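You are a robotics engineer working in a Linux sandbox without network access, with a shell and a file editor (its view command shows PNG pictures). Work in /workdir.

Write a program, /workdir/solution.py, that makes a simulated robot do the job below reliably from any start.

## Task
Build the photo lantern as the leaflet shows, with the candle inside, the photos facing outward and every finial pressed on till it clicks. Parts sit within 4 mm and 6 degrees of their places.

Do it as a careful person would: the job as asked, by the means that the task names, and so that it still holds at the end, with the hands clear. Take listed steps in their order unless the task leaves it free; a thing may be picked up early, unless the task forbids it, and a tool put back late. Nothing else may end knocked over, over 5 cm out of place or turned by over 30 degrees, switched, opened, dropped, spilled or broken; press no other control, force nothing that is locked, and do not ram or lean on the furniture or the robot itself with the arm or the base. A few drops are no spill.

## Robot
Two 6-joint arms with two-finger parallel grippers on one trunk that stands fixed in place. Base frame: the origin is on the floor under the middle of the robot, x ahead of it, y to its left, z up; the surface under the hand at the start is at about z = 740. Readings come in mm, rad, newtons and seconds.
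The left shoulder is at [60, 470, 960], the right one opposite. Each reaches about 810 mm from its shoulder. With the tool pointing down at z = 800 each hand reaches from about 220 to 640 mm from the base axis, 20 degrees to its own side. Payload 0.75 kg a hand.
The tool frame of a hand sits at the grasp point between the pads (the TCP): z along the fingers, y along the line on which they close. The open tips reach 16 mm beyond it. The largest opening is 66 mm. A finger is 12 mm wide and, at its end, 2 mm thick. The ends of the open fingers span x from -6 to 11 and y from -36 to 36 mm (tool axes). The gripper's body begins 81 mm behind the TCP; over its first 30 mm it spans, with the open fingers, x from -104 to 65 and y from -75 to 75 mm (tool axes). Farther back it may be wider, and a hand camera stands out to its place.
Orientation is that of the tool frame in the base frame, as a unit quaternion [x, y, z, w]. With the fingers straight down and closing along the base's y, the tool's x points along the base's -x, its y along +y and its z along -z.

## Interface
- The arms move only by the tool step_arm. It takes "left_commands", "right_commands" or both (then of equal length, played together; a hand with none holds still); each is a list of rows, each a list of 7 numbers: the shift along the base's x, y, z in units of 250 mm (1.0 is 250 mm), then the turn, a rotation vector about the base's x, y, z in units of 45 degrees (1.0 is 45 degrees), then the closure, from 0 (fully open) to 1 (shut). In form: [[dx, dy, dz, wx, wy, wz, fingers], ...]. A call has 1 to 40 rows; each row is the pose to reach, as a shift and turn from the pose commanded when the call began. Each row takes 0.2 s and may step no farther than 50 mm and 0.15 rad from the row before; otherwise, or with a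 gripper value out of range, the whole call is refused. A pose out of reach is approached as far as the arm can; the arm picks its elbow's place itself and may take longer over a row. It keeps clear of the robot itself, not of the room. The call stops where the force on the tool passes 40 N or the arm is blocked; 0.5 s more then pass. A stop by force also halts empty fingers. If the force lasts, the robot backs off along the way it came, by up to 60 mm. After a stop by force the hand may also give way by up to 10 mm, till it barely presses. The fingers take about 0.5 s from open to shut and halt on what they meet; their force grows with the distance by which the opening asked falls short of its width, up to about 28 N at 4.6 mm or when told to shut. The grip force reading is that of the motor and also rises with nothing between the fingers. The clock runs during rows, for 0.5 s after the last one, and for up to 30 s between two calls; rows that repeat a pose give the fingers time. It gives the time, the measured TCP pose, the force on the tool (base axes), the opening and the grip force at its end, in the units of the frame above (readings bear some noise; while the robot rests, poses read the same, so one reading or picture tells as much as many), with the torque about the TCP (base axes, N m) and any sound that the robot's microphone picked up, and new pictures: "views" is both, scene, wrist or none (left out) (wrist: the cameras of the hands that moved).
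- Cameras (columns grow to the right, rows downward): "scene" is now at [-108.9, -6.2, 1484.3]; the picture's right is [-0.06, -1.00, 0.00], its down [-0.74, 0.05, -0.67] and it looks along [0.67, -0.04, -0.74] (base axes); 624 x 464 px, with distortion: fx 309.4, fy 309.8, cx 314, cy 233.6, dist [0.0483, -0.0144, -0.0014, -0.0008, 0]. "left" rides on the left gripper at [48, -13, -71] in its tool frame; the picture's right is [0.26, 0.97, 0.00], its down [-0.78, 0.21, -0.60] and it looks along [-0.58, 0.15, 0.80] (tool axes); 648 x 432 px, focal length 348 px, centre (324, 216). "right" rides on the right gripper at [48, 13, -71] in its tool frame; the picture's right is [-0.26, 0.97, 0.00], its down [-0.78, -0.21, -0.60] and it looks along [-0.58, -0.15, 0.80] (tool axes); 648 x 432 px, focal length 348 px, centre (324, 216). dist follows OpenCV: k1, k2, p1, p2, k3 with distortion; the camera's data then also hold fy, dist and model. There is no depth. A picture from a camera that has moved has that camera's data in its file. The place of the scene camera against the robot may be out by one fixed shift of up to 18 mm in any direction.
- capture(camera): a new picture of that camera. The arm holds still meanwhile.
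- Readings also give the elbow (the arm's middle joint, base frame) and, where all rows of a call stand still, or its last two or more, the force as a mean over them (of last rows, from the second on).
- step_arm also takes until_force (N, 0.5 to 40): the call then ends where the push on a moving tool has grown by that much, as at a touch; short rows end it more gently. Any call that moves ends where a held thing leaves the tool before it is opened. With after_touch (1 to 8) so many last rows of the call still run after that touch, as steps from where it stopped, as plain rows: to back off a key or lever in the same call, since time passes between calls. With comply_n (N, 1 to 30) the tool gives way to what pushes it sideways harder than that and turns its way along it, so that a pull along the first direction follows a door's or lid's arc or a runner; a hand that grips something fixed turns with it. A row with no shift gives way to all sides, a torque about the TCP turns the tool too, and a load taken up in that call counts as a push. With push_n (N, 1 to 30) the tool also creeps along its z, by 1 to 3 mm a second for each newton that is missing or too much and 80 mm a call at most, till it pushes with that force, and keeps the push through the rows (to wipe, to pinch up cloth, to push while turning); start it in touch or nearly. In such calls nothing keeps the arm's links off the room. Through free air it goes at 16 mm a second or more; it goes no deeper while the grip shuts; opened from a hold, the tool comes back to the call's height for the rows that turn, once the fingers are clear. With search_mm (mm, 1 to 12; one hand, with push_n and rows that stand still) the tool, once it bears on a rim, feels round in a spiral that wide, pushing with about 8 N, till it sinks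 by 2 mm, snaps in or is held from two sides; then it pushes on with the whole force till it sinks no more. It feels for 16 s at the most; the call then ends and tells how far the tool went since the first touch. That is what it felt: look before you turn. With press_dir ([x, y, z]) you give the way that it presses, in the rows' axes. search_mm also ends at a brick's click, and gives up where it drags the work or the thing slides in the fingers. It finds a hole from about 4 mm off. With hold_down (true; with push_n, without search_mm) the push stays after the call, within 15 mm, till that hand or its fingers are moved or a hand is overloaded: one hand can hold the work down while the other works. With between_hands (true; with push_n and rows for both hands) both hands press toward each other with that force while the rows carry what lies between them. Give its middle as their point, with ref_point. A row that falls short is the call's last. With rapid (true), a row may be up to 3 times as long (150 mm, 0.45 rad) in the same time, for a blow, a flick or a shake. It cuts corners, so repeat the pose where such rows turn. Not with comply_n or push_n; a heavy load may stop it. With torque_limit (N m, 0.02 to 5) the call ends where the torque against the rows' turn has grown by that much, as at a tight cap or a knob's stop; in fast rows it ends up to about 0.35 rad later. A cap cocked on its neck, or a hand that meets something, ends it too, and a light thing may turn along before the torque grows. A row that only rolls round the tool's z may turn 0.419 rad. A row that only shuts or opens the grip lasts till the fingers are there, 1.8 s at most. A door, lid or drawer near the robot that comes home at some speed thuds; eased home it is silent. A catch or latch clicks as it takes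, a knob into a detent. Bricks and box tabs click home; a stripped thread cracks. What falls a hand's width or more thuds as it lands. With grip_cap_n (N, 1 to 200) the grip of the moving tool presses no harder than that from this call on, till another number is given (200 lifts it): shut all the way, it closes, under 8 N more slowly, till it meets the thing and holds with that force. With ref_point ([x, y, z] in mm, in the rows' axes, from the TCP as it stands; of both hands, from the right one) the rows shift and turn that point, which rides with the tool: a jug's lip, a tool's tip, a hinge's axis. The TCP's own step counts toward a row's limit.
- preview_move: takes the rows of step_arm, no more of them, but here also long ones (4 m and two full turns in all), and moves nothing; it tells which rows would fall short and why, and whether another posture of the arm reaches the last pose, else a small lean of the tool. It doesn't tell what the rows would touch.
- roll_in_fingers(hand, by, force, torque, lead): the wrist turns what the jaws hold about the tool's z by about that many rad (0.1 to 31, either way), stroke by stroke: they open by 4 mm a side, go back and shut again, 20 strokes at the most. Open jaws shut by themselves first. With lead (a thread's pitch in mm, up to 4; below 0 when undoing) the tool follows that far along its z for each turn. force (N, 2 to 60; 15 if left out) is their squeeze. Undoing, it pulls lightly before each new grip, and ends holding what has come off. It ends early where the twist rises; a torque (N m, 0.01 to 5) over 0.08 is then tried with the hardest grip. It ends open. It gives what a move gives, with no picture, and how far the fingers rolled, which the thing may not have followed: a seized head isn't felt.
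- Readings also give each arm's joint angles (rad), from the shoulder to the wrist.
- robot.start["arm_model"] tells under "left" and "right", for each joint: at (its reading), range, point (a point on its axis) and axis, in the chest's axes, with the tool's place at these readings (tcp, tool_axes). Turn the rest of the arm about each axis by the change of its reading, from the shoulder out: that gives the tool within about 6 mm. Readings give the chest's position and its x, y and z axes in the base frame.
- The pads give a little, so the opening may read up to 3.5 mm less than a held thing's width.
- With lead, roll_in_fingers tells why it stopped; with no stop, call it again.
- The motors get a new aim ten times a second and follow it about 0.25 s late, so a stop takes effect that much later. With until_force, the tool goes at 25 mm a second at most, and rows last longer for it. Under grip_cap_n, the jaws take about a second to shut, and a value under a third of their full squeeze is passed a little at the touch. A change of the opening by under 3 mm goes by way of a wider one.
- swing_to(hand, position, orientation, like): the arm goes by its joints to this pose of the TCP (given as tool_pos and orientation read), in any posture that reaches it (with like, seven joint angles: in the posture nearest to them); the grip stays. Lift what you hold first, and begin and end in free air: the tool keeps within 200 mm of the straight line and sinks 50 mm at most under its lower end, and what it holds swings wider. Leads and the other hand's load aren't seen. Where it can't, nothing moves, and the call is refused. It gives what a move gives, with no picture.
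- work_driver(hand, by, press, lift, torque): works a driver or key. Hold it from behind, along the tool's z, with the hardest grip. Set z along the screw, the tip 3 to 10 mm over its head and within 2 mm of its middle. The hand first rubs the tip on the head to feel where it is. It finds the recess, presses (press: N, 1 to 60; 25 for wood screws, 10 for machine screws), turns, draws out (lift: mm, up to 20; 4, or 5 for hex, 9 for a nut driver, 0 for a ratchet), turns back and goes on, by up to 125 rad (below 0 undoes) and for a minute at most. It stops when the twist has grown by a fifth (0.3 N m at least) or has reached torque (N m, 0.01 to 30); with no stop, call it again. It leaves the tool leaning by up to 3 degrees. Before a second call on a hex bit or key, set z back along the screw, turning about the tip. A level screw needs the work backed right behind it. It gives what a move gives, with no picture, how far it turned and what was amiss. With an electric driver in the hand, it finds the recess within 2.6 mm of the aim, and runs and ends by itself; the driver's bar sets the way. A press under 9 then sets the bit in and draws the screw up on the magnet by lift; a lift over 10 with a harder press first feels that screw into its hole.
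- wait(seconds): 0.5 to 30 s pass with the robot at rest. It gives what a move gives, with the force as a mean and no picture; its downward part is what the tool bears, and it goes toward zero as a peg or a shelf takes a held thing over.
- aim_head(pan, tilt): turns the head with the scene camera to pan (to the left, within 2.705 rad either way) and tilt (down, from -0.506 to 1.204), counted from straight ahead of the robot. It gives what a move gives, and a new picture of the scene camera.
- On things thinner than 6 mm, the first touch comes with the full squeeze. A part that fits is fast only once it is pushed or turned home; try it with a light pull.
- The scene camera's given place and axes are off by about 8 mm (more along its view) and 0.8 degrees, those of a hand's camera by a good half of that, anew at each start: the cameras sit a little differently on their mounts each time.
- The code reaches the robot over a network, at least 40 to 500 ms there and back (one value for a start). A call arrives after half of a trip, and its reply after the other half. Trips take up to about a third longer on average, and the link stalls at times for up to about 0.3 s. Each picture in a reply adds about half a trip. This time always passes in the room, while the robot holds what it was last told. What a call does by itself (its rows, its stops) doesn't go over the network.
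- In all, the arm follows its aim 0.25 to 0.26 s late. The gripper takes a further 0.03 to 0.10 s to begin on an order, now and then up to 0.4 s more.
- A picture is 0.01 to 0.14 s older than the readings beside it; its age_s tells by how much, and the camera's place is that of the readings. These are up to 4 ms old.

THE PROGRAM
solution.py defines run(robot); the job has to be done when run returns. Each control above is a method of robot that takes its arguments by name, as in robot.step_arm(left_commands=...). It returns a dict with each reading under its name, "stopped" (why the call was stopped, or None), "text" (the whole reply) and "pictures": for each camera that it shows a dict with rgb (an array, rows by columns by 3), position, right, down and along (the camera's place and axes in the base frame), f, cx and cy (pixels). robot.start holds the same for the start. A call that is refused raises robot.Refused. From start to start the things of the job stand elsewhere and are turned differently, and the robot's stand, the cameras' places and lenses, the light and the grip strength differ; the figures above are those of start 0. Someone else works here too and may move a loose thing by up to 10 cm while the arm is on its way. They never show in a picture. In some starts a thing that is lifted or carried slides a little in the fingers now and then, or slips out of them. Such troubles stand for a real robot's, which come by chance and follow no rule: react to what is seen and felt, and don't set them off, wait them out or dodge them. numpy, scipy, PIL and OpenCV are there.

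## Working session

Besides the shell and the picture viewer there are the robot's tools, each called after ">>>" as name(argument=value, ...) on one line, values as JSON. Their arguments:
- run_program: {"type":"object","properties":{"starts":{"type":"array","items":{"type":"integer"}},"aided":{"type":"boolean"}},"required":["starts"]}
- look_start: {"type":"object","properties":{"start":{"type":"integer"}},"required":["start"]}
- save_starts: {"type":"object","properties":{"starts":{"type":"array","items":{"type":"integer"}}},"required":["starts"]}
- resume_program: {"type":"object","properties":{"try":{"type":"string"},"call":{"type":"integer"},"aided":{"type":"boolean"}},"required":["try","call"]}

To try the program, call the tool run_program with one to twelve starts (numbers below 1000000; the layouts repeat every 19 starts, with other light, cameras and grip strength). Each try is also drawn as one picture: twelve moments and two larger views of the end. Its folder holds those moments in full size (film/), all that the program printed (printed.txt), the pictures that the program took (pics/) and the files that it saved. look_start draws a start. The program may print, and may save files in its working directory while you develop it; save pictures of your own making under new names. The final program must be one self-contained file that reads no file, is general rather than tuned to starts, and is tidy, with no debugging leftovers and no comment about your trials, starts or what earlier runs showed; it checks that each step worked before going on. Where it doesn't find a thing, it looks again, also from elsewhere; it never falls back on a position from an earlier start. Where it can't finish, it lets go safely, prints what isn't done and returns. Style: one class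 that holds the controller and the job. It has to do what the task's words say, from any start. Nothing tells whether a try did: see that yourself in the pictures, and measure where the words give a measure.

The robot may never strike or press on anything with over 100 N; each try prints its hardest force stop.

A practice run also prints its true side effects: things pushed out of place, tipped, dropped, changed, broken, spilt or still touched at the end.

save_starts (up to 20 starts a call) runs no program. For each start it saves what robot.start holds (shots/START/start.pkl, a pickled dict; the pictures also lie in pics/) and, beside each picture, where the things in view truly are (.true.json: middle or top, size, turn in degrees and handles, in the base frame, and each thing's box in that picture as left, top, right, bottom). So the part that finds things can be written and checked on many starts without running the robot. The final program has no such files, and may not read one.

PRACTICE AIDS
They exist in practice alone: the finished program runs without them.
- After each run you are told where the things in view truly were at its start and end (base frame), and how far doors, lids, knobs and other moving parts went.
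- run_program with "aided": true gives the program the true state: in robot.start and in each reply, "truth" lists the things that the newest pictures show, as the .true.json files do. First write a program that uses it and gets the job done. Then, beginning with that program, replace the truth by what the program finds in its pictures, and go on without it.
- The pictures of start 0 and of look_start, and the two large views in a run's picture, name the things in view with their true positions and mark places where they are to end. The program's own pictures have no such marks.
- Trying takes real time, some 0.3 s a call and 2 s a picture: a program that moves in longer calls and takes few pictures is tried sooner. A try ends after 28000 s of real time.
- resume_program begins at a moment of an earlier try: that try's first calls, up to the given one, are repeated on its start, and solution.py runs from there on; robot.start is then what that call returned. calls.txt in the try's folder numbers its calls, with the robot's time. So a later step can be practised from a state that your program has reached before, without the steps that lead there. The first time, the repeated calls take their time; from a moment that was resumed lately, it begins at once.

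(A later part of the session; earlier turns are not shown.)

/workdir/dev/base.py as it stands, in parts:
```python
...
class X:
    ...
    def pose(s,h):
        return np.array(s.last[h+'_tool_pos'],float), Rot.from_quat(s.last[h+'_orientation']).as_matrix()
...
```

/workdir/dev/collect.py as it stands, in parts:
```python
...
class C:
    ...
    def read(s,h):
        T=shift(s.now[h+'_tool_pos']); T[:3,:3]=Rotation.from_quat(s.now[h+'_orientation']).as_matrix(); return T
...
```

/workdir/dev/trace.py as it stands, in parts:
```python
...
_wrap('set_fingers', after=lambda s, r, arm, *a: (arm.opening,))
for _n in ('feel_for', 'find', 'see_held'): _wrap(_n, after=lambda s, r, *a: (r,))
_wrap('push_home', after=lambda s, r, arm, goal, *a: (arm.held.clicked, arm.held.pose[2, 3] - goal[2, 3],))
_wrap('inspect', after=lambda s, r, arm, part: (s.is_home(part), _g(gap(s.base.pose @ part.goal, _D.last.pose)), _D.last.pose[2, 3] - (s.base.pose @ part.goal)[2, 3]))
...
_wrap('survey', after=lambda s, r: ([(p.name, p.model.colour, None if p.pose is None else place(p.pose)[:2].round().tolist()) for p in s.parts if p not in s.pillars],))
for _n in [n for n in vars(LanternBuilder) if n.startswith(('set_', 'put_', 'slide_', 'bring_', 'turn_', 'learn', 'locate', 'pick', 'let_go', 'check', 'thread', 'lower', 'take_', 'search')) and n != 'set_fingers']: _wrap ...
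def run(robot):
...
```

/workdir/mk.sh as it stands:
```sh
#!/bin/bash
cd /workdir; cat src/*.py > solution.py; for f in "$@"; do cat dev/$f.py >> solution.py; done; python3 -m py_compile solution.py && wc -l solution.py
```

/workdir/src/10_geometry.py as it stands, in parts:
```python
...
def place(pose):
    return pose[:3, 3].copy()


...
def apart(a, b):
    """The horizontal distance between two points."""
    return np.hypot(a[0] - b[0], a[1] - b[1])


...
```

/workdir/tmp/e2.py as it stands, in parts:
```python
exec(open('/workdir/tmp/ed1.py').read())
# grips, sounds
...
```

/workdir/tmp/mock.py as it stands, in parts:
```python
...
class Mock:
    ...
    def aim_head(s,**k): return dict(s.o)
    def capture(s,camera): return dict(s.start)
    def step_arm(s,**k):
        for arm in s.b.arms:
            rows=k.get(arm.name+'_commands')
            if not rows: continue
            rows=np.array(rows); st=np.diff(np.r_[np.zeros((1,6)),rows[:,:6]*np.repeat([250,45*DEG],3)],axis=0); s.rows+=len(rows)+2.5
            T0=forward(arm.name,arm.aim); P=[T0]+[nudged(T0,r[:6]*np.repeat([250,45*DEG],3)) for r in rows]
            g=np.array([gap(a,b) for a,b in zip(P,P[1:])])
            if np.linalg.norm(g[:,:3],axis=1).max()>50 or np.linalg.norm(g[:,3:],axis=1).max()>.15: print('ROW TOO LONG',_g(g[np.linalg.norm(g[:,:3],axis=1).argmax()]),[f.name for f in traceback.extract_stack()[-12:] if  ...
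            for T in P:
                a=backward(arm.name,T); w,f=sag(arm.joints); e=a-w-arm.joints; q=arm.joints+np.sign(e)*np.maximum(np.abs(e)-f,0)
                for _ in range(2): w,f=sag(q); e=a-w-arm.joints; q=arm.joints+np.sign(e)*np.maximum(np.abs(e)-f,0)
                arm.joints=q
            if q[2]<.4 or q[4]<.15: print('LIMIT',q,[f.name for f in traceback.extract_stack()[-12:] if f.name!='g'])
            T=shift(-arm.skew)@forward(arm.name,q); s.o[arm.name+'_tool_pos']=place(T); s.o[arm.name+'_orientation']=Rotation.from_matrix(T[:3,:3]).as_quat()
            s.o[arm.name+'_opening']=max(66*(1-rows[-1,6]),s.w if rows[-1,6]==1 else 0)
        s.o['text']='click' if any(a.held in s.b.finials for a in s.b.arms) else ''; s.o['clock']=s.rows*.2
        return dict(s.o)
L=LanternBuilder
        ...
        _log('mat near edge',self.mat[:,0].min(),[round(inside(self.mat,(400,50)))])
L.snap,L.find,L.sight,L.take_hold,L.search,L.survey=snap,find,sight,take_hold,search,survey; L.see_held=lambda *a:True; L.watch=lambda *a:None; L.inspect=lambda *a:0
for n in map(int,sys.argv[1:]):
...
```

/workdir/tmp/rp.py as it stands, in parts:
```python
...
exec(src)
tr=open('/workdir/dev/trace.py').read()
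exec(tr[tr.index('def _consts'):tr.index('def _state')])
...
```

```bash
cd /workdir && sed -n 268,335p src/60_job.py; cat src/40_control.py
```

```text
        """Drags the base by the fingertips, set into its recess."""
        opening, plans = 22, []
        for arm, tilt, swing in product(self.arms, (0, 8, 16, 24, 32), (0, 20, -20, 40, -40)):
            if arm.calibrated:
                effort = self.judge(arm, opening, [self.base])
                attitude = pointing(place(CANDLE_SEAT), bearing(arm.name, way[-1]) + swing * DEG, tilt * DEG) @ shift(-3, 0, -17.5)
                plans.append((max(effort(shift(spot) @ attitude) for spot in way) + tilt / 10, arm, attitude))
        cost, arm, attitude = min(plans, key=lambda plan: plan[0])
        if cost == np.inf:
            raise RuntimeError("the base is out of reach")
        self.make_way(arm)
        self.set_fingers(arm, opening)
        self.travel(arm, raised(shift(place(self.base.pose)) @ attitude, 60))
        if not self.find(self.snap(arm), self.base, 15):
            raise RuntimeError("the base is not where it was")
        start = place(self.base.pose)
        depth = (start[2] - TABLE - 1) * UP
        self.glide(arm, raised(shift(start) @ attitude, 12), 20)
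        self.glide(arm, raised(shift(start) @ attitude, -1), 4, -1.5 * UP)
        for before, spot in zip((start, way[len(way) // 2]), (way[len(way) // 2], way[-1])):
            along = (spot - before) / np.linalg.norm(spot - before)
            self.glide(arm, shift(spot + depth + 9 * along) @ attitude, 8, 3.5 * along - 1.5 * UP)
        self.glide(arm, shift(way[-1] + 3 * UP) @ attitude, 10, GENTLY)
        self.glide(arm, raised(tool_of(arm), 60), 14)
        self.base.spot += 1
        self.settle(self.base, shift(way[-1]) @ turn_z(yaw(self.base.pose)))
        self.locate(arm, self.base)

    # ------------------------------------------------------------ pillars, candle and top

    def free_seats(self, seats, arm):
        """The seats that no part has taken, the farthest from an arm first."""
        return sorted((seat for seat in seats if not any(part.goal is seat and self.is_home(part) for part in self.parts)),
                      key=lambda seat: -apart(shoulder(arm.name), place(self.base.pose @ seat)))

    def set_pillar(self):
        """Sets the nearest pillar of the rack into the farthest free hole."""
        pillars = sorted(self.family(self.pillar_rack)[1:], key=lambda part: apart(shoulder("left"), place(part.pose)))
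        arm = self.fetch(pillars, self.free_seats(PILLAR_SEATS, self.left), PILLAR_GRIP, [self.left], 45)
        self.sink_in(arm, self.base, HOLE_DEPTH, (0.7, 0.4), (1.2, 1.0), 0.8 * DEG, 1)
        self.seat(arm, 0)

    def set_candle(self):
        """Sets the candle into the recess, from a spot near an arm if it stands too far for an upright hand."""
        upright = SimpleNamespace(**{**vars(CANDLE_GRIP), "tilts": CANDLE_GRIP.tilts[:5]})
        self.search(self.candle)
        if self.candle.grasp is None and not self.ready(self.candle, upright, self.expected(self.base) @ CANDLE_SEAT):
            self.put_aside(self.candle, CANDLE_GRIP, [LANTERN + place(self.base.pose)])
        arm = self.fetch([self.candle], [CANDLE_SEAT], upright, None, 25)
        self.sink_in(arm, self.base, RECESS_DEPTH, (0.7, 0.4), (1.0, 0.8), 1.0 * DEG, 2)
        self.seat(arm, 0)

    def set_top(self):
        """Lowers the top onto the six pins."""
        arm, pin = self.left, PILLAR_LENGTH - PILLAR_SHOULDER
        if not arm.held and not self.top.holder:
            self.locate(arm, self.base)
        self.fetch([self.top], [TOP_SEAT], KNOB_GRIP, [arm], 40)
        goal = levelled(self.base.pose) @ TOP_SEAT
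        self.travel(arm, self.holding_at(arm, raised(goal, pin + 20)))
        if not self.see_held(arm, self.snap(arm)):
            raise RuntimeError("the top is not seen in the fingers")
        self.hover(arm, raised(goal, pin + 6), 0.45 * DEG)
        if not self.feel_for(arm, place(self.top.grasp), raised(goal, pin), odds(1.5, 1.5), (1.8, 1.8), 9, 4.5, 4):
            self.glide(arm, raised(tool_of(arm), 20), 8, GENTLY)
            self.put_back(arm)
            raise RuntimeError("the top did not go onto the pins")
        self.seat(arm, 4)


# ---------------------------------------------------------------- the job

def new_part(name, model, holder=None, seat=None):
    """A part stands free at its pose, or has a seat in a holder, or is held with a grasp (its pose in the tool)."""
    return SimpleNamespace(name=name, model=model, pose=None, holder=holder, seat=seat, grasp=None, grip=None,
                           goal=None, end=None, seen_by=None, spot=0, origin=None, clicked=False)


def new_grip(width, opening, height, reach, tilts, spin=0.0, drop=0.0, back=0.0):
    """A way to hold a part: the pads lie at a height on it, reach beyond the TCP, and the tool leans by one of tilts.

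    For each degree beyond the first tilt they lie lower by drop, so that the hand's camera still sees the part's foot,
    and nearer to the arm by back.
    """
    return SimpleNamespace(width=width, opening=opening, height=height, reach=reach, tilts=tilts, spin=spin, drop=drop, back=back)


GENTLY = np.zeros(3)
PILLAR_GRIP = new_grip(12, 27, 80, 4, (10, 6, 14, 18, 22, 26, 30), drop=1.5)
CANDLE_GRIP = new_grip(41, 57, CANDLE_BODY - 9, 9, (5, 0, 10, 15, 22, 30, 38, 45, 52))
KNOB_GRIP = new_grip(38, 56, TOP_HEIGHT + 11, 9, (0, 5, 10, 15))
SLIDE_GRIP = new_grip(8, 22, SLIDE_LENGTH - 6, 1, (18, 14, 22, 26, 30, 34, 38, 41, 44), np.pi, drop=0.1)
TAB_GRIP = new_grip(8, 22, SLIDE_LENGTH - 4, 10, SLIDE_GRIP.tilts, np.pi, back=0.4)
FINIAL_GRIP = new_grip(18, 30, 10, 11, (20, 10, 0, 28, 35, 42, 46, 50, 52), drop=-0.05, back=0.05)


def grasp_of(grip, tilt):
    """The pose of a held part in the tool frame."""
    pads = grip.height * UP - (grip.drop * UP + grip.back * level(grip.spin)) * max(0, tilt - grip.tilts[0])
    return inverse(pointing(pads, grip.spin, tilt * DEG) @ shift(-PAD_MIDDLE, 0, -grip.reach))


SPOTS = np.stack(np.meshgrid(*[np.arange(-8, 8.1, 0.2)] * 2), -1)


def odds(*doubt):
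    """How likely a hole is to lie at each of the spots round where it is expected."""
    distance = ((SPOTS / doubt) ** 2).sum(2)
    return np.exp(-distance / 2) + 0.02 * np.exp(-distance / 12.5)


def turned_alike(part, pose):
    """The poses in which a part looks as it does in this one."""
    return [pose @ turn_z(2 * np.pi * k / part.model.symmetry) for k in range(part.model.symmetry)]


def tool_poses(part, pose, grasp):
    return [alike @ inverse(grasp) for alike in turned_alike(part, pose)]


def nearest(poses, pose):
    return min(poses, key=lambda other: np.linalg.norm(gap(pose, other)[3:]))


class LanternBuilder:
    """Drives the two arms, keeps track of the parts and builds the lantern."""

    def __init__(self, robot):
        self.robot, self.snapped = robot, 0
        self.left, self.right = self.arms = [
            SimpleNamespace(name=hand, errors=np.zeros(15), skew=np.zeros(3), skews=[], way=np.zeros(6), closure=0.0,
                            held=None, parked=False, calibrated=False) for hand in SIDE]
        self.note(robot.start)
        for arm in self.arms:
            self.note_picture(arm, robot.start["pictures"][arm.name])
            arm.aim = arm.joints + sag(arm.joints)[0]
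        self.base, self.top, self.candle = new_part("base", BASE), new_part("top", TOP), new_part("candle", CANDLE)
        self.leaflet = new_part("leaflet", LEAFLET)
        self.pillar_rack, self.slide_rack = new_part("pillar rack", PILLAR_RACK), new_part("slide rack", SLIDE_RACK)
        self.pillars = [new_part(f"pillar {k + 1}", PILLAR, self.pillar_rack, seat) for k, seat in enumerate(PILLAR_PLACES)]
        self.slides = [new_part(f"slide {k + 1}", ANY_SLIDE, self.slide_rack, seat) for k, seat in enumerate(SLIDE_PLACES)]
        self.finials = [new_part(f"finial {k + 1}", FINIAL) for k in range(6)]
        self.parts = [self.base, self.top, self.candle, self.leaflet, self.pillar_rack, self.slide_rack,
                      *self.pillars, *self.slides, *self.finials]
        self.sightings, self.empty_spots = [], []
        self.scene_shift = np.zeros(3)
        self.mat = self.work_spot = self.first_heading = None
        self.oriented = False

    # ------------------------------------------------------------ moving

    def note(self, reply):
        """Takes in the arms' readings."""
        for arm in self.arms:
            arm.reading = shift(reply[arm.name + "_tool_pos"])
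            arm.reading[:3, :3] = Rotation.from_quat(reply[arm.name + "_orientation"]).as_matrix()
            arm.joints = backward(arm.name, shift(arm.skew) @ arm.reading)
            arm.opening = reply[arm.name + "_opening"]
            if arm.held:
                arm.held.pose = tool_of(arm) @ arm.held.grasp
        self.listen(reply)

    def listen(self, reply):
        """Counts the finials that are fast: one snaps as it clicks on, and pops as it comes loose."""
        heard = str(reply.get("heard"))
        clicks = heard.count("snap") + heard.count("click")
        self.snapped += clicks - heard.count("pop")
        for arm in self.arms:
            if arm.held and clicks:
                arm.held.clicked = True

    def note_picture(self, arm, picture):
        """Takes in a hand camera's place, which is finer than the tool's reading and shows how far that is off."""
        tool = given_pose(picture) @ inverse(MOUNTS[arm.name])
        arm.skews.append(place(tool) - place(arm.reading))
        arm.skew, arm.joints = np.median(arm.skews, 0), backward(arm.name, tool)

    def command(self, arm, aims):
        """Orders the joints to one aim after another; returns why the arm stopped short, if it did."""
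        arm.parked = False
        first = gap(forward(arm.name, arm.aim), forward(arm.name, aims[0]))
        count = int(max(np.linalg.norm(first[:3]) / 40, np.linalg.norm(first[3:]) / 0.12))
        aims = [arm.aim + (aims[0] - arm.aim) * (k + 1) / (count + 1) for k in range(count)] + list(aims)
        for batch in np.array_split(aims, range(len(aims) % 28 or 28, len(aims), 28)):
            steps = [gap(forward(arm.name, arm.aim), forward(arm.name, aim)) for aim in batch]
            rows = [[*map(float, step / np.repeat([250, 45 * DEG], 3)), arm.closure] for step in steps]
            self.reply = self.robot.step_arm(**{arm.name + "_commands": rows})
            self.note(self.reply)
            arm.aim = batch[-1].copy()
            trouble = self.reply["stopped"] or next((key for key in self.reply if "out of reach" in key), None)
            if trouble:
                arm.aim, arm.way = arm.joints + sag(arm.joints)[0], np.zeros(6)
            if arm.held and arm.opening < arm.held.grip.width - 4.5:
                self.lose(arm)
            if trouble:
                return trouble
        return None

    def lose(self, arm):
        """Opens the fingers that a part has slipped from; it is taken to be where it came from, at its goal or on the table."""
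        part, (holder, pose) = arm.held, arm.held.origin
        arm.held = part.grasp = part.seen_by = None
        if part.goal is not None and apart(place(part.pose), place(self.base.pose @ part.goal)) < 15:
            part.holder, part.seat = self.base, part.goal.copy()
        elif apart(place(part.pose), place(pose)) < 25:
            part.holder, part.pose = holder, pose
        part.pose = self.expected(part)
        self.set_fingers(arm, part.grip.opening)
        raise RuntimeError(f"the {part.name} slipped out of the fingers")

    def drive(self, arm, path, force=None):
        """Follows joint angles, leading each joint by its sag. With a force, the fingertips push so hard on the way.

        Without one, the way is through free air, and the arm learns from its miss.
        """
        aims, start, last = [], arm.joints, arm.joints
        for joints in path:
            arm.way = np.clip(arm.way + (joints - last) / 1e-3, -1, 1)
            weight, friction = sag(joints)
            aims.append(joints + weight + arm.way * friction + (0 if force is None else strain(arm.name, joints, 12 * UP, force)))
            last = joints
        trouble = self.command(arm, aims)
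        if force is None:
            if trouble:
                raise RuntimeError(f"the {arm.name} arm was stopped on its way ({trouble})")
            arm.aim -= 0.6 * (np.abs(last - start) > 0.015) * np.clip(last - arm.joints, -0.02, 0.02)

    def glide(self, arm, goal, pace=25.0, force=None):
        """Moves the tool in a straight line, by about pace a row."""
        self.drive(arm, paced(arm, straight(arm, tool_of(arm), goal, pace)), force)

    def travel(self, arm, goal):
        """Moves the tool to a pose by the lowest way that is clear of everything."""
        start, points = tool_of(arm), self.body(arm, loaded=True)
        wide, tight = self.ground(16), self.ground(2)
        ways = []
        for height in np.arange(min(start[2, 3], goal[2, 3]), max(start[2, 3], goal[2, 3], 1110), 20.0):
            up = straight(arm, start, raised(start, max(height - start[2, 3], 0)))
            down = straight(arm, raised(goal, max(height - goal[2, 3], 0)), goal)
            across = [up[-1] + (down[0] - up[-1]) * share for share in np.linspace(0, 1, 30)]
            room = min([headroom(wide, carry(tool_of(arm, joints), points)) - 12 for joints in across]
                       + [headroom(tight, carry(tool_of(arm, joints), points)) + 5 for joints in up[1:] + down[:-1]])
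            ways.append((room, up + down))
            if room > 0:
                break
        self.drive(arm, paced(arm, max(ways, key=lambda way: way[0])[1]))

    def park(self, arm):
        """Takes an arm out of the other's way and out of the head's view."""
        if not arm.parked:
            self.travel(arm, pointing(shoulder(arm.name) + (240, 0, 120), 0, 0))
            arm.parked = True

    def make_way(self, arm):
        self.park(self.right if arm is self.left else self.left)

    def align(self, arm, goal, within=0.8, angle=0.4 * DEG, tries=3):
        """Brings the tool closely to a pose: every joint steps back, upward, and comes in again from the same side."""
        for _ in range(tries):
            miss = gap(tool_of(arm), goal)
            if np.linalg.norm(miss[:3]) < within and np.linalg.norm(miss[3:]) < angle:
                return
            end = joints_for(arm, goal)
            back = joints_for(arm, raised(goal, 7)) - end
            back = np.where(back > 0, 1, -1) * np.maximum(np.abs(back), 0.016)
            back[[0, 3, 5]] = -0.012, 0.02, 0.02
            self.drive(arm, [end + back * share for share in (1, 1, 0.7, 0.45, 0.25, 0.1, 0.03, 0, 0)], GENTLY)
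            arm.aim -= 0.6 * np.clip(end - arm.joints, -0.02, 0.02)

    def land(self, arm, point, goal, swing=0.012):
        """With the wrist still, brings a point of the tool to a goal from above and from one side; returns where it is."""
        joints = arm.joints.copy()
        for _ in range(3):
            moves = np.linalg.inv(slopes(arm.name, joints + arm.errors[:6], point)[:, :3])
            joints[:3] += moves @ (goal - carry(tool_of(arm, joints), point))
        down = moves @ -UP
        weight, friction = (share[:3] for share in sag(joints))
        side = 1.0 if swing else np.clip((joints[0] - arm.joints[0]) / 1e-3, -1, 1)
        way = np.r_[side, np.sign(down[1:])]
        rows = [(7, 1, -1)] * 4 + [(6, 0.6, 1), (4.8, 0.33, 1), (3.6, 0.16, 1), (2.4, 0.06, 1), (1.3, 0, 1), (0.5, 0, 1)] + [(0, 0, 1)] * 2
        aims = [np.r_[joints[:3] + weight - down * height - (swing * back, 0, 0) + way * friction * (sign if swing else 1, sign, sign),
                      arm.aim[3:]] for height, back, sign in rows]
        aims[0][0] = aims[1][0] = arm.aim[0]
        if not self.command(arm, aims):
            arm.way[:3] = way
            arm.aim[:3] -= 0.35 * np.clip(joints - arm.joints, -0.008, 0.008)[:3] * (swing > 0, 1, 1)
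        return carry(tool_of(arm), point)

    def descend(self, arm, point, depth):
        """Goes on straight down after a landing, with the waist at rest; returns where the point got to."""
        down = np.r_[np.linalg.solve(slopes(arm.name, arm.joints + arm.errors[:6], point)[:, :3], -UP), 0, 0, 0]
        start = arm.aim - np.eye(6)[0] * arm.way * sag(arm.joints)[1]
        arm.way[0] = 0
        self.command(arm, [start + down * sunk_by for sunk_by in np.r_[np.arange(1.0, depth, 1.3), depth, depth]])
        return carry(tool_of(arm), point)

    def stir(self, arm, pose, radius):
        """Moves the tool in small circles about a pose while it presses lightly, to free what sticks."""
        circle = [shift(radius * level(angle)) @ pose for angle in np.arange(0, 4 * np.pi, SIXTH / 2)]
        self.drive(arm, [joints_for(arm, step) for step in (*circle, pose, pose)], -radius * UP)

    def feel_for(self, arm, point, mouth, chance, catch, depth, sure, taps, swing=0.012):
        """Taps by a depth where a hole most likely is, till a point of the tool sinks in by sure.

        A tap finds the hole from as far as catch, along mouth's x and y; one that fails lowers the chance there.
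        """
        for _ in range(taps):
            gain = cv2.GaussianBlur(chance, (0, 0), catch[0] / 0.3, sigmaY=catch[1] / 0.3)
            spot = SPOTS.reshape(-1, 2)[gain.argmax()]
            for least in (0.7, 0.7, 0.6, 0.45, 0.3, 0.0):
                landing = carry(inverse(mouth), self.land(arm, point, carry(mouth, (*spot, 2.5)), swing))
                if gain.flat[np.linalg.norm(SPOTS - landing[:2], axis=2).argmin()] >= least * gain.max():
                    break
            sunk_by = -carry(inverse(mouth), self.descend(arm, point, landing[2] + depth))[2]
            if 0.2 * depth < sunk_by < sure:
                sunk_by = -carry(inverse(mouth), self.descend(arm, point, depth))[2]
            if 0.4 * depth < sunk_by < sure:
                self.stir(arm, shift(carry(mouth, (0, 0, -sure - 3)) - carry(tool_of(arm), point)) @ tool_of(arm), 1.5)
                sunk_by = -carry(inverse(mouth) @ tool_of(arm), point)[2]
            if sunk_by >= sure:
                return True
            chance *= 1 - 0.8 * np.exp(-(((SPOTS - landing[:2]) / catch) ** 2).sum(2) ** 2)
        return False

    def relax(self, arm):
        """Lets the joints stand without pressing on anything."""
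        arm.way = np.zeros(6)
        self.command(arm, [arm.joints + sag(arm.joints)[0]] * 2)

    def set_fingers(self, arm, opening):
        arm.closure = float(np.clip(1 - opening / OPENING, 0, 1))
        parked = arm.parked
        self.command(arm, [arm.aim] * 2)
        arm.parked = parked

    # ------------------------------------------------------------ choosing poses

    def solids(self, skip=()):
        return [corners for part in self.parts if part.pose is not None and part.grasp is None and part not in skip
                for corners in solids_of(part.model, part.pose)]

    def ground(self, margin, skip=(), extra=()):
        return height_map(self.solids(skip) + list(extra), margin)

    def body(self, arm, opening=None, loaded=False):
        """Points on a hand, and on what it holds, in its tool frame."""
        points = hand_points(arm.name, max(arm.opening, OPENING * (1 - arm.closure)) if opening is None else opening)
        return np.concatenate([points, carry(arm.held.grasp, bulk(arm.held.model))]) if loaded and arm.held else points

    def judge(self, arm, opening, skip=(), extra=(), margins=(3, 10), lift=25.0, care=0.0):
        """A function that tells how awkward a tool pose is: infinite if out of reach or if the hand hits something.

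        Care counts against a stretched arm, whose moves are less exact.
        """
        points = self.body(arm, opening)
        tight, wide = (self.ground(margin, skip, extra) for margin in margins)

        def effort(pose):
            q = joints_for(arm, pose)
            if not reachable(arm, q) or joints_for(arm, raised(pose, lift))[2] < 0.38:
                return np.inf
            world = carry(pose, points)
            if headroom(tight, world) < 0.5:
                return np.inf
            return (abs(q[3]) + 0.35 * abs(q[5]) + 2 * max(0, 0.95 - q[2]) + 2 * max(0, 0.7 - q[4])
                    + 20 * max(0, 0.62 - q[2]) + 40 * max(0, q[1] - 1.17) + care * max(0, 1.2 - q[2]) + 0.8 * (headroom(wide, world) < 0.5))
        return effort

    def viewpoints(self, arm, part, distances, tilts, swings, rolls=(0,), margin=24, point=None, extra=()):
        """The clear poses from which a hand's camera has a part between the fingers, the easiest first."""
        effort = self.judge(arm, OPENING, (), extra, (margin, margin + 10), 0)
        others = self.ground(6, self.family(part))
        if point is None:
            point = carry(part.pose, (0, 0, part.model.solids[0][:, 2].max() * (1.0 if part.model.rims is not None else 0.5)))
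            point[2] += 25 * (part in (self.pillar_rack, self.slide_rack))
        sight, poses = np.array([0, -0.253, 0.967]), []
        for distance, tilt, swing, roll in product(distances, tilts, swings, rolls):
            attitude = pointing((0, 0, 0), bearing(arm.name, point) + swing * DEG, tilt * DEG, roll * DEG)
            camera = attitude @ true_mount(arm.name, arm.errors)
            pose = shift(point - carry(camera, sight * distance)) @ attitude
            cost = effort(pose) + (distance - distances[0]) / 60 + abs(tilt - tilts[0]) / 25
            if cost < np.inf and effort(raised(pose, -15)) < np.inf:
                ray = carry(pose @ true_mount(arm.name, arm.errors), np.outer(np.arange(0, distance, 5), sight))
                poses.append((cost + 4 * (headroom(others, ray) < 0), pose))
        return [pose for _, pose in sorted(poses, key=lambda entry: entry[0])]

    def easiest(self, effort, part, pose, grasp):
        """The least effort with which a part can be held at a pose, however turned, and the tool's pose for it."""
        return min(((effort(tool), tool) for tool in tool_poses(part, pose, grasp)), key=lambda entry: entry[0])

    def plan(self, arms, part, grip, goal=None, extra=(), lift=25.0):
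        """The arm, the grasp and the tool pose with which a part is best taken, and brought to a goal; or None.

        The extra solids stand at the goal or, without one, at the part.
        """
        plans = []
        for arm in arms:
            effort = self.judge(arm, grip.opening, [part], extra if goal is None else ())
            at_goal = self.judge(arm, grip.opening, [part], extra, (1, 8), lift, 4.0)
            for tilt in grip.tilts:
                grasp = grasp_of(grip, tilt)
                cost, tool = self.easiest(effort, part, self.expected(part), grasp)
                more, end = (0.0, None) if cost == np.inf or goal is None else self.easiest(at_goal, part, goal, grasp)
                cost += more + abs(tilt - grip.tilts[0]) / 12 + 0.5 * ((part.holder or part).seen_by != arm.name)
                plans.append(SimpleNamespace(cost=cost, arm=arm, grasp=grasp, tool=tool, end=end, grip=grip))
        best = min(plans, key=lambda plan: plan.cost)
        return best if best.cost < np.inf else None
```

```bash
cd /workdir && cat src/50_looking.py
```

```text
    # ------------------------------------------------------------ keeping track of the parts

    def family(self, part):
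        return [part] + [other for other in self.parts if other.holder is part]

    def is_home(self, part):
        return part.holder is self.base and part.seat is part.goal

    def expected(self, part):
        """Where a part should be: upright on the table, or in its seat."""
        return levelled(part.pose, TABLE) if part.holder is None else self.expected(part.holder) @ part.seat

    def settle(self, part, pose, seen_by=None):
        """Notes where a part is; what sits in it goes along, and so does the lantern under its seated top."""
        if part is self.top and self.is_home(part):
            self.settle(self.base, pose @ inverse(TOP_SEAT))
        part.pose, part.seen_by = pose, seen_by
        for other in self.family(part)[1:]:
            other.pose = pose @ other.seat

    def visible(self, part):
        """A part's model without what is sunk into its holder."""
        if part in self.slides and part.holder is self.base:
            return shape(part.model.colour, part.model.solids[1])
        return sunk(part.model, RACK_HEIGHT - 6) if part.holder and part.seat[2, 3] < 10 else part.model

    def group(self, part):
        """The models by which a part is known, with their poses in its frame."""
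        if part in (self.pillar_rack, self.slide_rack):
            return [(part.model, np.eye(4))] * 3 + [(self.visible(other), other.seat) for other in self.family(part)[1:]]
        return alone(self.visible(part))

    def blind(self, view, part, pose=None):
        """The pixels in which other things may stand before a part, if it is at a pose with all that is joined to it."""
        plate, eye = part.model.rims is not None, place(view.pose)
        floor = part.pose[2, 3] + (part.model.rims[0, 0, 2] + 1 if plate else 3)
        reach = apart(eye, place(part.pose)) + (PLATE_RADIUS if plate else 0)
        joined = [] if pose is None else self.family(part.holder or part)
        others = [solids_of(other.model, pose @ inverse(part.pose) @ other.pose if other in joined else other.pose)
                  for other in self.parts
                  if other.pose is not None and other is not part and other is not part.holder and (plate or other.holder is not part)]
        return cover(view, [np.maximum(corners, (-np.inf, -np.inf, floor)) for solids in others for corners in solids
                            if corners[:, 2].max() > floor and apart(eye, corners.mean(0)) < reach])

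    def capture(self, camera):
        reply = self.robot.capture(camera=camera)
        self.listen(reply)
        return reply["pictures"][camera]

    def snap(self, arm):
        """A view from a hand's camera."""
        picture = self.capture(arm.name)
        self.note_picture(arm, picture)
        tool = tool_of(arm)
        view = make_view(picture, tool @ true_mount(arm.name, arm.errors))
        view.hidden = cover(view, [carry(tool, finger(arm.opening, side)) for side in (1, -1)], 2 if arm.calibrated else 15)
        view.hand = arm.name
        return view

    def find(self, view, part, span):
        """Looks for a part within a span of where it should be, notes its pose and tells whether it was there."""
        guess, hidden, model = self.expected(part), self.blind(view, part), self.visible(part)
        if model.rims is not None:
            doubt = spread([span / 3, span / 3, 1.2], [0.25, 0.25, min(span / 4, 9)])
            start = find_plate(view, model, guess, doubt, hidden).pose
            found = fit(view, model, guess, doubt, self.blind(view, part, start), start, (3, 2, 1.5))
            there = is_sure(found)
        else:
            group, rack = self.group(part), part in (self.pillar_rack, self.slide_rack)
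            for step in (6.0, 2.0)[span < 12:]:
                turns = np.arange(-3, 4) * step / 3 * DEG if rack else (0.0,)
                guess = best_match(view, group, poses_around(guess, span, step, turns), hidden, step + 1)[0]
                span = 6
            if rack:
                hidden = cover(view, [corners for other, seat in group[3:] for corners in solids_of(other, guess @ seat)], 4) | hidden
            leans = (2.0, 0.3, 1.0) if part in self.slides else (0.6, 0.6, 0.01) if part in self.pillars else (0.1, 0.1, 2.0 if rack else 0.01)
            found = fit(view, model, guess, spread([3, 3, 1], leans, guess), hidden)
            there = found.share > 0.5 and found.count >= 12
        if there:
            self.settle(part, found.pose, view.hand)
        return there

    def see_held(self, arm, view):
        """Measures how a part lies between the pads, where it can only slide and swivel."""
        part, tool, grip = arm.held, tool_of(arm), shift(PAD_MIDDLE, 0, arm.held.grip.reach)
        guess = tool @ part.grasp
        doubt = spread([2, 0.5, 2], [0.6, 2, 0.6], tool, place(guess) - place(tool @ grip))
        found = fit(view, part.model, guess, doubt)
        if found.share < 0.8:
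            steps = product(np.arange(-6, 7, 2.0), np.arange(-6, 19, 2.0), np.arange(-15, 16, 1.5) * DEG)
            slips = np.array([tool @ grip @ shift(x, 0, z) @ turn_y(angle) @ inverse(grip) @ part.grasp for x, z, angle in steps])
            start = best_match(view, alone(part.model), slips, None, 3)[0]
            found = max(found, fit(view, part.model, start, doubt), key=lambda found: found.share)
        if found.share > 0.5:
            part.pose, part.grasp = found.pose, inverse(tool) @ found.pose
        return found.share > 0.5

    def see_foot(self, arm, view):
        """Measures where the held pillar's foot is; it mirrors what lies round it, so only its edge tells."""
        pillar, tool = arm.held, tool_of(arm)
        if np.isnan(sample(view.light, project(view, place(pillar.pose) + 7 * tool[:3, 0]))):
            return True
        pivot = shift(carry(pillar.pose, PILLAR_SHOULDER * UP))
        starts = [pivot @ turn(tool[:3, 1] * angle) @ inverse(pivot) @ pillar.pose for angle in np.arange(-5, 5.1, 0.2) * DEG]
        start = max(starts, key=lambda pose: contrast(view, PILLAR, pose, 2))
        found = fit(view, PILLAR, start, spread([0.5, 0.5, 2], [0.6, 2, 0.6], tool), reaches=(3, 2, 1.5, 1.5))
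        pillar.pose, pillar.grasp = found.pose, inverse(tool) @ found.pose
        return found.share > 0.6 and found.agree[found.points[:, 2] < 2].mean() > 0.7

    def note_found(self, part, found, least):
        """Takes the best candidate that a part can be, if its place isn't known or is far from there."""
        racks = [rack for rack in (self.pillar_rack, self.slide_rack) if rack is not part and rack.pose is not None]
        poses = [pose for pose, score in found if score > least and all(apart(place(pose), place(rack.pose)) > 45 for rack in racks)
                 and (part.pose is None or apart(place(pose), place(part.pose)) < 140)]
        if poses and part.grasp is None:
            if part.pose is None:
                self.settle(part, poses[0])
            elif apart(place(part.pose), place(poses[0])) > 25:
                self.settle(part, nearest(turned_alike(part, poses[0]), part.pose))

    def spot_small_parts(self, view):
        loose = [part for part in (self.candle, *self.finials) if part.holder is None and part.grasp is None]
        if self.candle in loose:
            self.note_found(self.candle, candidates(view, self.mat, alone(CANDLE), (0.0,), 1, 40, cover(view, self.solids(loose), 0)), 0.25)
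        flame = [] if self.candle.pose is None else [carry(self.candle.pose, lathe([(12, 40), (12, CANDLE_LENGTH + 4)]))]
        hidden = cover(view, self.solids([part for part in loose if part is not self.candle]) + flame, 0)
        self.note_finials([pose for pose, score in candidates(view, self.mat, alone(FINIAL), (0.0,), 7, 25, hidden)
                           if score > 0.3 and all(apart(place(pose), spot) > 15 for spot in self.empty_spots)])

    def survey(self):
        """Finds with the head's camera where the things stand that aren't known or have been moved."""
        for arm in self.arms:
            self.park(arm)
        if self.mat is None:
            self.robot.aim_head(pan=0.0, tilt=0.85)
        picture = self.capture("scene")
        view = make_view(picture, shift(self.scene_shift) @ given_pose(picture))
        self.mat = mat_outline(view)
        self.note_found(self.leaflet, candidates(view, self.mat, alone(LEAFLET), np.arange(-25, 26, 5) * DEG, 1, 60), 0.15)
        for rack in (self.pillar_rack, self.slide_rack):
            if len(self.family(rack)) > 1:
                self.note_found(rack, candidates(view, self.mat, self.group(rack), np.arange(-135, -44, 6) * DEG, 3, 150), 0.11)
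        turns = np.arange(0, 60, 10) * DEG
        if self.top.holder:
            self.note_found(self.base, candidates(view, self.mat, [(brim(TOP), TOP_SEAT)], turns, 1, 150), 0.3)
        else:
            plates = [entry for entry in candidates(view, self.mat, alone(brim(BASE)), turns, 2, 150) if entry[1] > 0.25]
            plates.sort(key=lambda entry: -is_thick(view, entry[0]))
            self.note_found(self.base, plates[:1], 0.25)
            self.note_found(self.top, [best_match(view, alone(brim(TOP)), poses_around(pose, 30, 3), None, 1.2) for pose, _ in plates[1:]], 0.25)
        self.spot_small_parts(view)
        for slide in self.slides:
            if slide.model is ANY_SLIDE and slide.pose is not None:
                spots = project(view, carry(slide.pose, filled((-20, 20), (0, 0), (102, 122), 4)))
                slide.model = SLIDES[max(SLIDES, key=lambda colour: sample(likeness(view, colour), spots, 0).mean())]

    def search(self, part):
        """Looks for a small part that the head can't see, with the hands' cameras from all over the table."""
        for x, y in product((600, 400), (330, -330, 110, -110, 550, -550)):
            arm, point = self.left if y > 0 else self.right, np.array([x, y, TABLE])
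            poses = self.viewpoints(arm, self.leaflet, (330, 380), (0, 10, 20), (0, 25, -25), point=point)
            if poses and part.pose is None:
                self.make_way(arm)
                self.travel(arm, poses[0])
                self.spot_small_parts(self.snap(arm))
        if part.pose is None:
            raise RuntimeError(f"the {part.name} is nowhere to be seen")

    def note_finials(self, poses):
        """Gives each finial seen anew to one whose place isn't known, or else to the nearest one that wasn't seen."""
        spare = [part for part in self.finials if part.holder is None and part.grasp is None]
        new = []
        for pose in poses:
            same = [part for part in self.finials if part.pose is not None and apart(place(part.pose), place(pose)) < 22]
            spare = [part for part in spare if part not in same[:1]]
            new += [] if same else [pose]
        for pose in new[:len(spare)]:
            part = min(spare, key=lambda part: 120 if part.pose is None else apart(place(part.pose), place(pose)))
            spare.remove(part)
            self.settle(part, pose)

    def locate(self, arm, part):
        """Finds a part with a hand's camera, from elsewhere if need be; a small one that isn't there counts as lost."""
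        self.make_way(arm)
        small = part in (self.candle, *self.finials)
        near = 170 if small else 215 if part.model.rims is not None else 250
        poses = self.viewpoints(arm, part, near + np.array([0, 40, 80, 130]), (5, -8, 15, 25, 35), (0, 25, -25, 50, -50))
        if not arm.held:
            self.set_fingers(arm, OPENING)
        for _ in range(2):
            if not poses:
                break
            self.travel(arm, poses[0])
            view = self.snap(arm)
            if self.find(view, part, 36) or self.find(view, part, 110):
                return
            poses = [pose for pose in poses if np.linalg.norm(gap(pose, poses[0])[3:]) > 20 * DEG]
        if small:
            self.empty_spots.append(place(part.pose))
            part.pose = None
        raise RuntimeError(f"the {part.name} is not where it was")

    def inspect(self, arm, part):
        """Sees how a part stands at its goal, from where the hand is or from elsewhere; returns by how much it is too high."""
        model, plate = self.visible(part), self.top if part in (*self.slides, *self.finials) else self.base
        for look in range(3):
            if look:
                poses = self.viewpoints(arm, part, (150, 190, 230), (20, 10, 30, 40), (25 * (-1) ** look, 0), margin=16)
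                self.travel(arm, poses[0] if poses else raised(tool_of(arm), 30))
            view = self.snap(arm)
            self.find(view, plate, 6)
            guess, hidden = self.base.pose @ part.goal, self.blind(view, part)
            for sway, leans in ((0.5, [0.0]), (4.0, [0.0, 4 * DEG, 8 * DEG]))[:1 + (look > 0)]:
                spots = poses_around(guess, 2 * sway, 2, lifts=np.arange(-2, 18, 1.5))[:, :3, 3]
                attitudes = [turn(level(k * SIXTH) * angle) @ guess for angle in leans for k in range(6 if angle else 1)]
                start = best_match(view, alone(model), poses_at(spots, attitudes), hidden, 3)[0]
                found = fit(view, model, guess, spread([sway, sway, 6], 1.4 * sway), hidden, start)
                if found.share > 0.65 and found.count >= 15:
                    miss = gap(guess, found.pose)
                    home = np.hypot(*miss[:2]) < 3 and miss[2] < (4.2 if part in self.slides else 2.8) and np.hypot(*miss[3:5]) < 4 * DEG
                    part.seat = part.goal if home else inverse(self.base.pose) @ found.pose
                    part.pose = self.base.pose @ part.seat
                    return miss[2]
        part.holder, part.pose = None, levelled(part.pose, TABLE)
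        raise RuntimeError(f"the {part.name} is not seen in its place")

    def learn_arm(self, arm, plate, count):
        """Looks at a plate from several postures, to learn how the arm and its camera truly stand."""
        poses = self.viewpoints(arm, plate, (215, 255), (5, -10, 18, 30), (0, 35, -35, 60, -60), (0, 70, -70), 30)
        if len(poses) < 2 * count:
            return
        self.make_way(arm)
        self.set_fingers(arm, OPENING)
        options, taken = [joints_for(arm, pose) for pose in poses], [s.joints for s in self.sightings if s.hand == arm.name]
        for _ in range(count):
            novelty = [min([np.linalg.norm((joints - other) * (1, 1, 0.5, 1.5, 1.5, 0.7)) for other in taken] + [2])
                       - 0.5 * rank / len(options) - 0.4 * abs(joints[3]) for rank, joints in enumerate(options)]
            self.travel(arm, tool_of(arm, options.pop(int(np.argmax(novelty)))))
            taken.append(arm.joints)
            self.sight(arm, plate)
        arm.calibrated = sum(s.hand == arm.name for s in self.sightings) >= 4

    def sight(self, arm, plate):
        """Adds a plate's pose in one picture to what is known about an arm's errors."""
        view, own = self.snap(arm), sum(s.hand == arm.name for s in self.sightings)
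        guess = self.expected(plate)
        doubt = spread([28, 28, 20], [6, 6, 9]) if own == 0 or not plate.seen_by else spread([14, 14, 10], [3, 3, 4])
        found = find_plate(view, plate.model, guess, doubt, self.blind(view, plate))
        if found.share < 0.55 or found.count < 150:
            return
        if own > 2 and apart(place(found.pose), place(guess)) > 12:
            plate.spot += 1
        self.sightings.append(SimpleNamespace(hand=arm.name, joints=arm.joints, plate=inverse(view.pose) @ found.pose,
                                              doubt=found.doubt, spot=(plate.name, plate.spot), height=TABLE))
        errors = calibrate(self.sightings, {other.name: other.errors for other in self.arms})[0]
        for other in self.arms:
            other.errors = errors[other.name]
        self.settle(plate, levelled(tool_of(arm) @ true_mount(arm.name, arm.errors) @ self.sightings[-1].plate, TABLE), arm.name)
```

```bash
cd /workdir && cat > tmp/e3.py <<'E'
exec(open('tmp/ed1.py').read())
import re
s=open('tmp/mock.py').read()
s=s.replace("""s.o['text']='click' if any(a.held in s.b.finials for a in s.b.arms) else ''; s.o['clock']""","""h=[a.held for a in s.b.arms if a.held in s.b.finials and a.held.goal is not None and a.held.pose[2,3]<872 and abs(a.held.pose[2,3]-869)<3 and apart(place(a.held.pose),place(s.b.base.pose@a.held.goal))<3 and not a.held.clicked]
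        s.o['heard']='snap' if h else None; s.o['clock']""")
s=s.replace("def capture(s,camera): return dict(s.start)","def capture(s,camera): return dict(s.start)")
s=s.replace("L.see_held=lambda *a:True;","L.see_held=L.see_foot=lambda *a:True; L.make_sure=lambda *a:None;")
open('tmp/mock.py','w').write(s)
s=open('dev/trace.py').read()
s=s.replace("for _n in ('feel_for', 'find', 'see_held'):","for _n in ('feel_for', 'find', 'see_held', 'see_foot'):")
s=s.replace("(arm.held.clicked, arm.held.pose[2, 3] - goal[2, 3],))","(arm.held.clicked, arm.held.pose[2, 3] - goal[2, 3], s.snapped))")
s=s.replace("'take_', 'search'))","'take_', 'search', 'make_sure', 'drop_', 'guide_', 'fasten_', 'stir', 'recover'))")
open('dev/trace.py','w').write(s)
E
python3 tmp/e3.py; cat tmp/ed1.py; ./mk.sh trace; (python3 tmp/mock.py 0 1 2 3 4 5 6 7 8 9 > tmp/m1.txt 2>&1 &  python3 tmp/mock.py 10 11 12 13 14 15 16 17 18 > tmp/m2.txt 2>&1; wait) ; cat tmp/m1.txt tmp/m2.txt | cut -c1-220
```

```text
import re
def sub(f,a,b,n=1):
    p='/workdir/src/'+f+'.py'; s=open(p).read(); assert s.count(a)>=1,(f,a); assert n!=1 or s.count(a)==1,(f,a,s.count(a)); open(p,'w').write(s.replace(a,b))
def setdef(f,name,new,indent='    '):
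    p='/workdir/src/'+f+'.py'; s=open(p).read()
    m=re.search(r'^%sdef %s\(.*?(?=\n\n+(?:%s)?(?:def |# -|[A-Zc@])|\Z)'%(indent,name,indent),s,re.S|re.M)
    # the body ends where a line of the same or less indent follows
    lines=s[m.start():].split('\n'); k=1
    while k<len(lines) and (not lines[k].strip() or lines[k].startswith(indent+' ')): k+=1
    while not lines[k-1].strip(): k-=1
    old='\n'.join(lines[:k]); open(p,'w').write(s.replace(old,new.strip('\n')) if new.strip() else s.replace(old+'\n\n',''))
1991 solution.py
Trouble: the next part can't be brought to its place
Trouble: the next part can't be brought to its place
Trouble: the next part can't be brought to its place
Trouble: the next part can't be brought to its place
Trouble: the next part can't be brought to its place
Trouble: the next part can't be brought to its place
Not done: 6 of the slides, turning the lantern back, 6 of the finials
0 ok calls 215 sim 561 s cpu 10 [363.3  13.1 740. ] [548, 570]
Trouble: the next part can't be brought to its place
Trouble: the next part can't be brought to its place
Trouble: the next part can't be brought to its place
Trouble: the next part can't be brought to its place
Trouble: the next part can't be brought to its place
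Trouble: the next part can't be brought to its place
Not done: 6 of the slides, turning the lantern back, 6 of the finials
1 ok calls 243 sim 616 s cpu 12 [355.2  21.2 740. ] [537, 573]
Trouble: the next part can't be brought to its place
Trouble: the next part can't be brought to its place
Trouble: the next part can't be brought to its place
Trouble: the next part can't be brought to its place
Trouble: the next part can't be brought to its place
Trouble: the next part can't be brought to its place
Not done: 6 of the slides, turning the lantern back, 6 of the finials
2 ok calls 246 sim 622 s cpu 12 [340.  28. 740.] [523, 571]
Trouble: the next part can't be brought to its place
Trouble: the next part can't be brought to its place
Trouble: the next part can't be brought to its place
Trouble: the next part can't be brought to its place
Trouble: the next part can't be brought to its place
Trouble: the next part can't be brought to its place
Not done: 6 of the slides, turning the lantern back, 6 of the finials
3 ok calls 224 sim 558 s cpu 11 [363.3  13.1 740. ] [548, 570]
Trouble: the next part can't be brought to its place
Trouble: the next part can't be brought to its place
Trouble: the next part can't be brought to its place
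Trouble: the next part can't be brought to its place
Trouble: the next part can't be brought to its place
Trouble: the next part can't be brought to its place
Not done: 6 of the slides, 6 of the finials
4 ok calls 200 sim 500 s cpu 11 [340.  20. 740.] [530, 564]
Trouble: the next part can't be brought to its place
Trouble: the next part can't be brought to its place
Trouble: the next part can't be brought to its place
Trouble: the next part can't be brought to its place
Trouble: the next part can't be brought to its place
Trouble: the next part can't be brought to its place
Not done: 6 of the slides, turning the lantern back, 6 of the finials
5 ok calls 224 sim 551 s cpu 9 [411.1  85.  740. ] [521, 657]
Trouble: the next part can't be brought to its place
Trouble: the next part can't be brought to its place
Trouble: the next part can't be brought to its place
Trouble: the next part can't be brought to its place
Trouble: the next part can't be brought to its place
Trouble: the next part can't be brought to its place
Not done: 6 of the slides, 6 of the finials
6 ok calls 234 sim 583 s cpu 12 [364.  12. 740.] [550, 570]
Trouble: the next part can't be brought to its place
Trouble: the next part can't be brought to its place
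Trouble: the next part can't be brought to its place
Trouble: the next part can't be brought to its place
Trouble: the next part can't be brought to its place
Trouble: the next part can't be brought to its place
Not done: 6 of the slides, turning the lantern back, 6 of the finials
7 ok calls 242 sim 616 s cpu 12 [355.3   5.1 740. ] [551, 559]
Trouble: the next part can't be brought to its place
Trouble: the next part can't be brought to its place
Trouble: the next part can't be brought to its place
Trouble: the next part can't be brought to its place
Trouble: the next part can't be brought to its place
Trouble: the next part can't be brought to its place
Not done: 6 of the slides, 6 of the finials
8 ok calls 238 sim 606 s cpu 11 [364.  12. 740.] [550, 570]
Trouble: the next part can't be brought to its place
Trouble: the next part can't be brought to its place
Trouble: the next part can't be brought to its place
Trouble: the next part can't be brought to its place
Trouble: the next part can't be brought to its place
Trouble: the next part can't be brought to its place
Not done: 6 of the slides, turning the lantern back, 6 of the finials
9 ok calls 240 sim 602 s cpu 11 [371.3  13.  740. ] [553, 575]
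Trouble: the next part can't be brought to its place
Trouble: the next part can't be brought to its place
Trouble: the next part can't be brought to its place
Trouble: the next part can't be brought to its place
Trouble: the next part can't be brought to its place
Trouble: the next part can't be brought to its place
Not done: 6 of the slides, turning the lantern back, 6 of the finials
10 ok calls 217 sim 551 s cpu 11 [364.1   4.1 740. ] [556, 563]
Trouble: the next part can't be brought to its place
Trouble: the next part can't be brought to its place
Trouble: the next part can't be brought to its place
Trouble: the next part can't be brought to its place
Trouble: the next part can't be brought to its place
Trouble: the next part can't be brought to its place
Not done: 6 of the slides, turning the lantern back, 6 of the finials
11 ok calls 246 sim 620 s cpu 11 [363.7  12.4 740. ] [549, 570]
Trouble: the next part can't be brought to its place
Trouble: the next part can't be brought to its place
Trouble: the next part can't be brought to its place
Trouble: the next part can't be brought to its place
Trouble: the next part can't be brought to its place
Trouble: the next part can't be brought to its place
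Not done: 6 of the slides, turning the lantern back, 6 of the finials
12 ok calls 229 sim 580 s cpu 11 [355.4  12.9 740. ] [544, 566]
LIMIT [-0.4  1.   0.4 -0.1  1.6  0.5] ['set_pillar', 'sink_in', 'bring', 'travel', '_drive', 'drive', 'command', 'f', 'step_arm']
Trouble: the next part can't be brought to its place
Trouble: the next part can't be brought to its place
Trouble: the next part can't be brought to its place
Trouble: the next part can't be brought to its place
Trouble: the next part can't be brought to its place
Trouble: the next part can't be brought to its place
Not done: 6 of the slides, turning the lantern back, 6 of the finials
13 ok calls 224 sim 558 s cpu 11 [363.2  45.1 740. ] [522, 598]
Trouble: the next part can't be brought to its place
Trouble: the next part can't be brought to its place
Trouble: the next part can't be brought to its place
Trouble: the next part can't be brought to its place
Trouble: the next part can't be brought to its place
Trouble: the next part can't be brought to its place
Not done: 6 of the slides, turning the lantern back, 6 of the finials
14 ok calls 232 sim 555 s cpu 10 [339.7 116.3 740. ] [451, 650]
Trouble: the next part can't be brought to its place
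Trouble: the next part can't be brought to its place
Trouble: the next part can't be brought to its place
Trouble: the next part can't be brought to its place
Trouble: the next part can't be brought to its place
Trouble: the next part can't be brought to its place
Not done: 6 of the slides, 6 of the finials
15 ok calls 216 sim 549 s cpu 11 [364.  12. 740.] [550, 570]
Trouble: the next part can't be brought to its place
Trouble: the next part can't be brought to its place
Trouble: the next part can't be brought to its place
Trouble: the next part can't be brought to its place
Trouble: the next part can't be brought to its place
Trouble: the next part can't be brought to its place
Not done: 6 of the slides, turning the lantern back, 6 of the finials
16 ok calls 244 sim 611 s cpu 11 [363.8  76.2 740. ] [497, 625]
Trouble: the next part can't be brought to its place
Trouble: the next part can't be brought to its place
Trouble: the next part can't be brought to its place
Trouble: the next part can't be brought to its place
Trouble: the next part can't be brought to its place
Trouble: the next part can't be brought to its place
Not done: 6 of the slides, turning the lantern back, 6 of the finials
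17 ok calls 246 sim 613 s cpu 11 [339.2  29.2 740. ] [522, 572]
Trouble: the next part can't be brought to its place
Trouble: the next part can't be brought to its place
Trouble: the next part can't be brought to its place
Trouble: the next part can't be brought to its place
Trouble: the next part can't be brought to its place
Trouble: the next part can't be brought to its place
Not done: 6 of the slides, 6 of the finials
18 ok calls 216 sim 543 s cpu 11 [340.  60. 740.] [496, 599]
```

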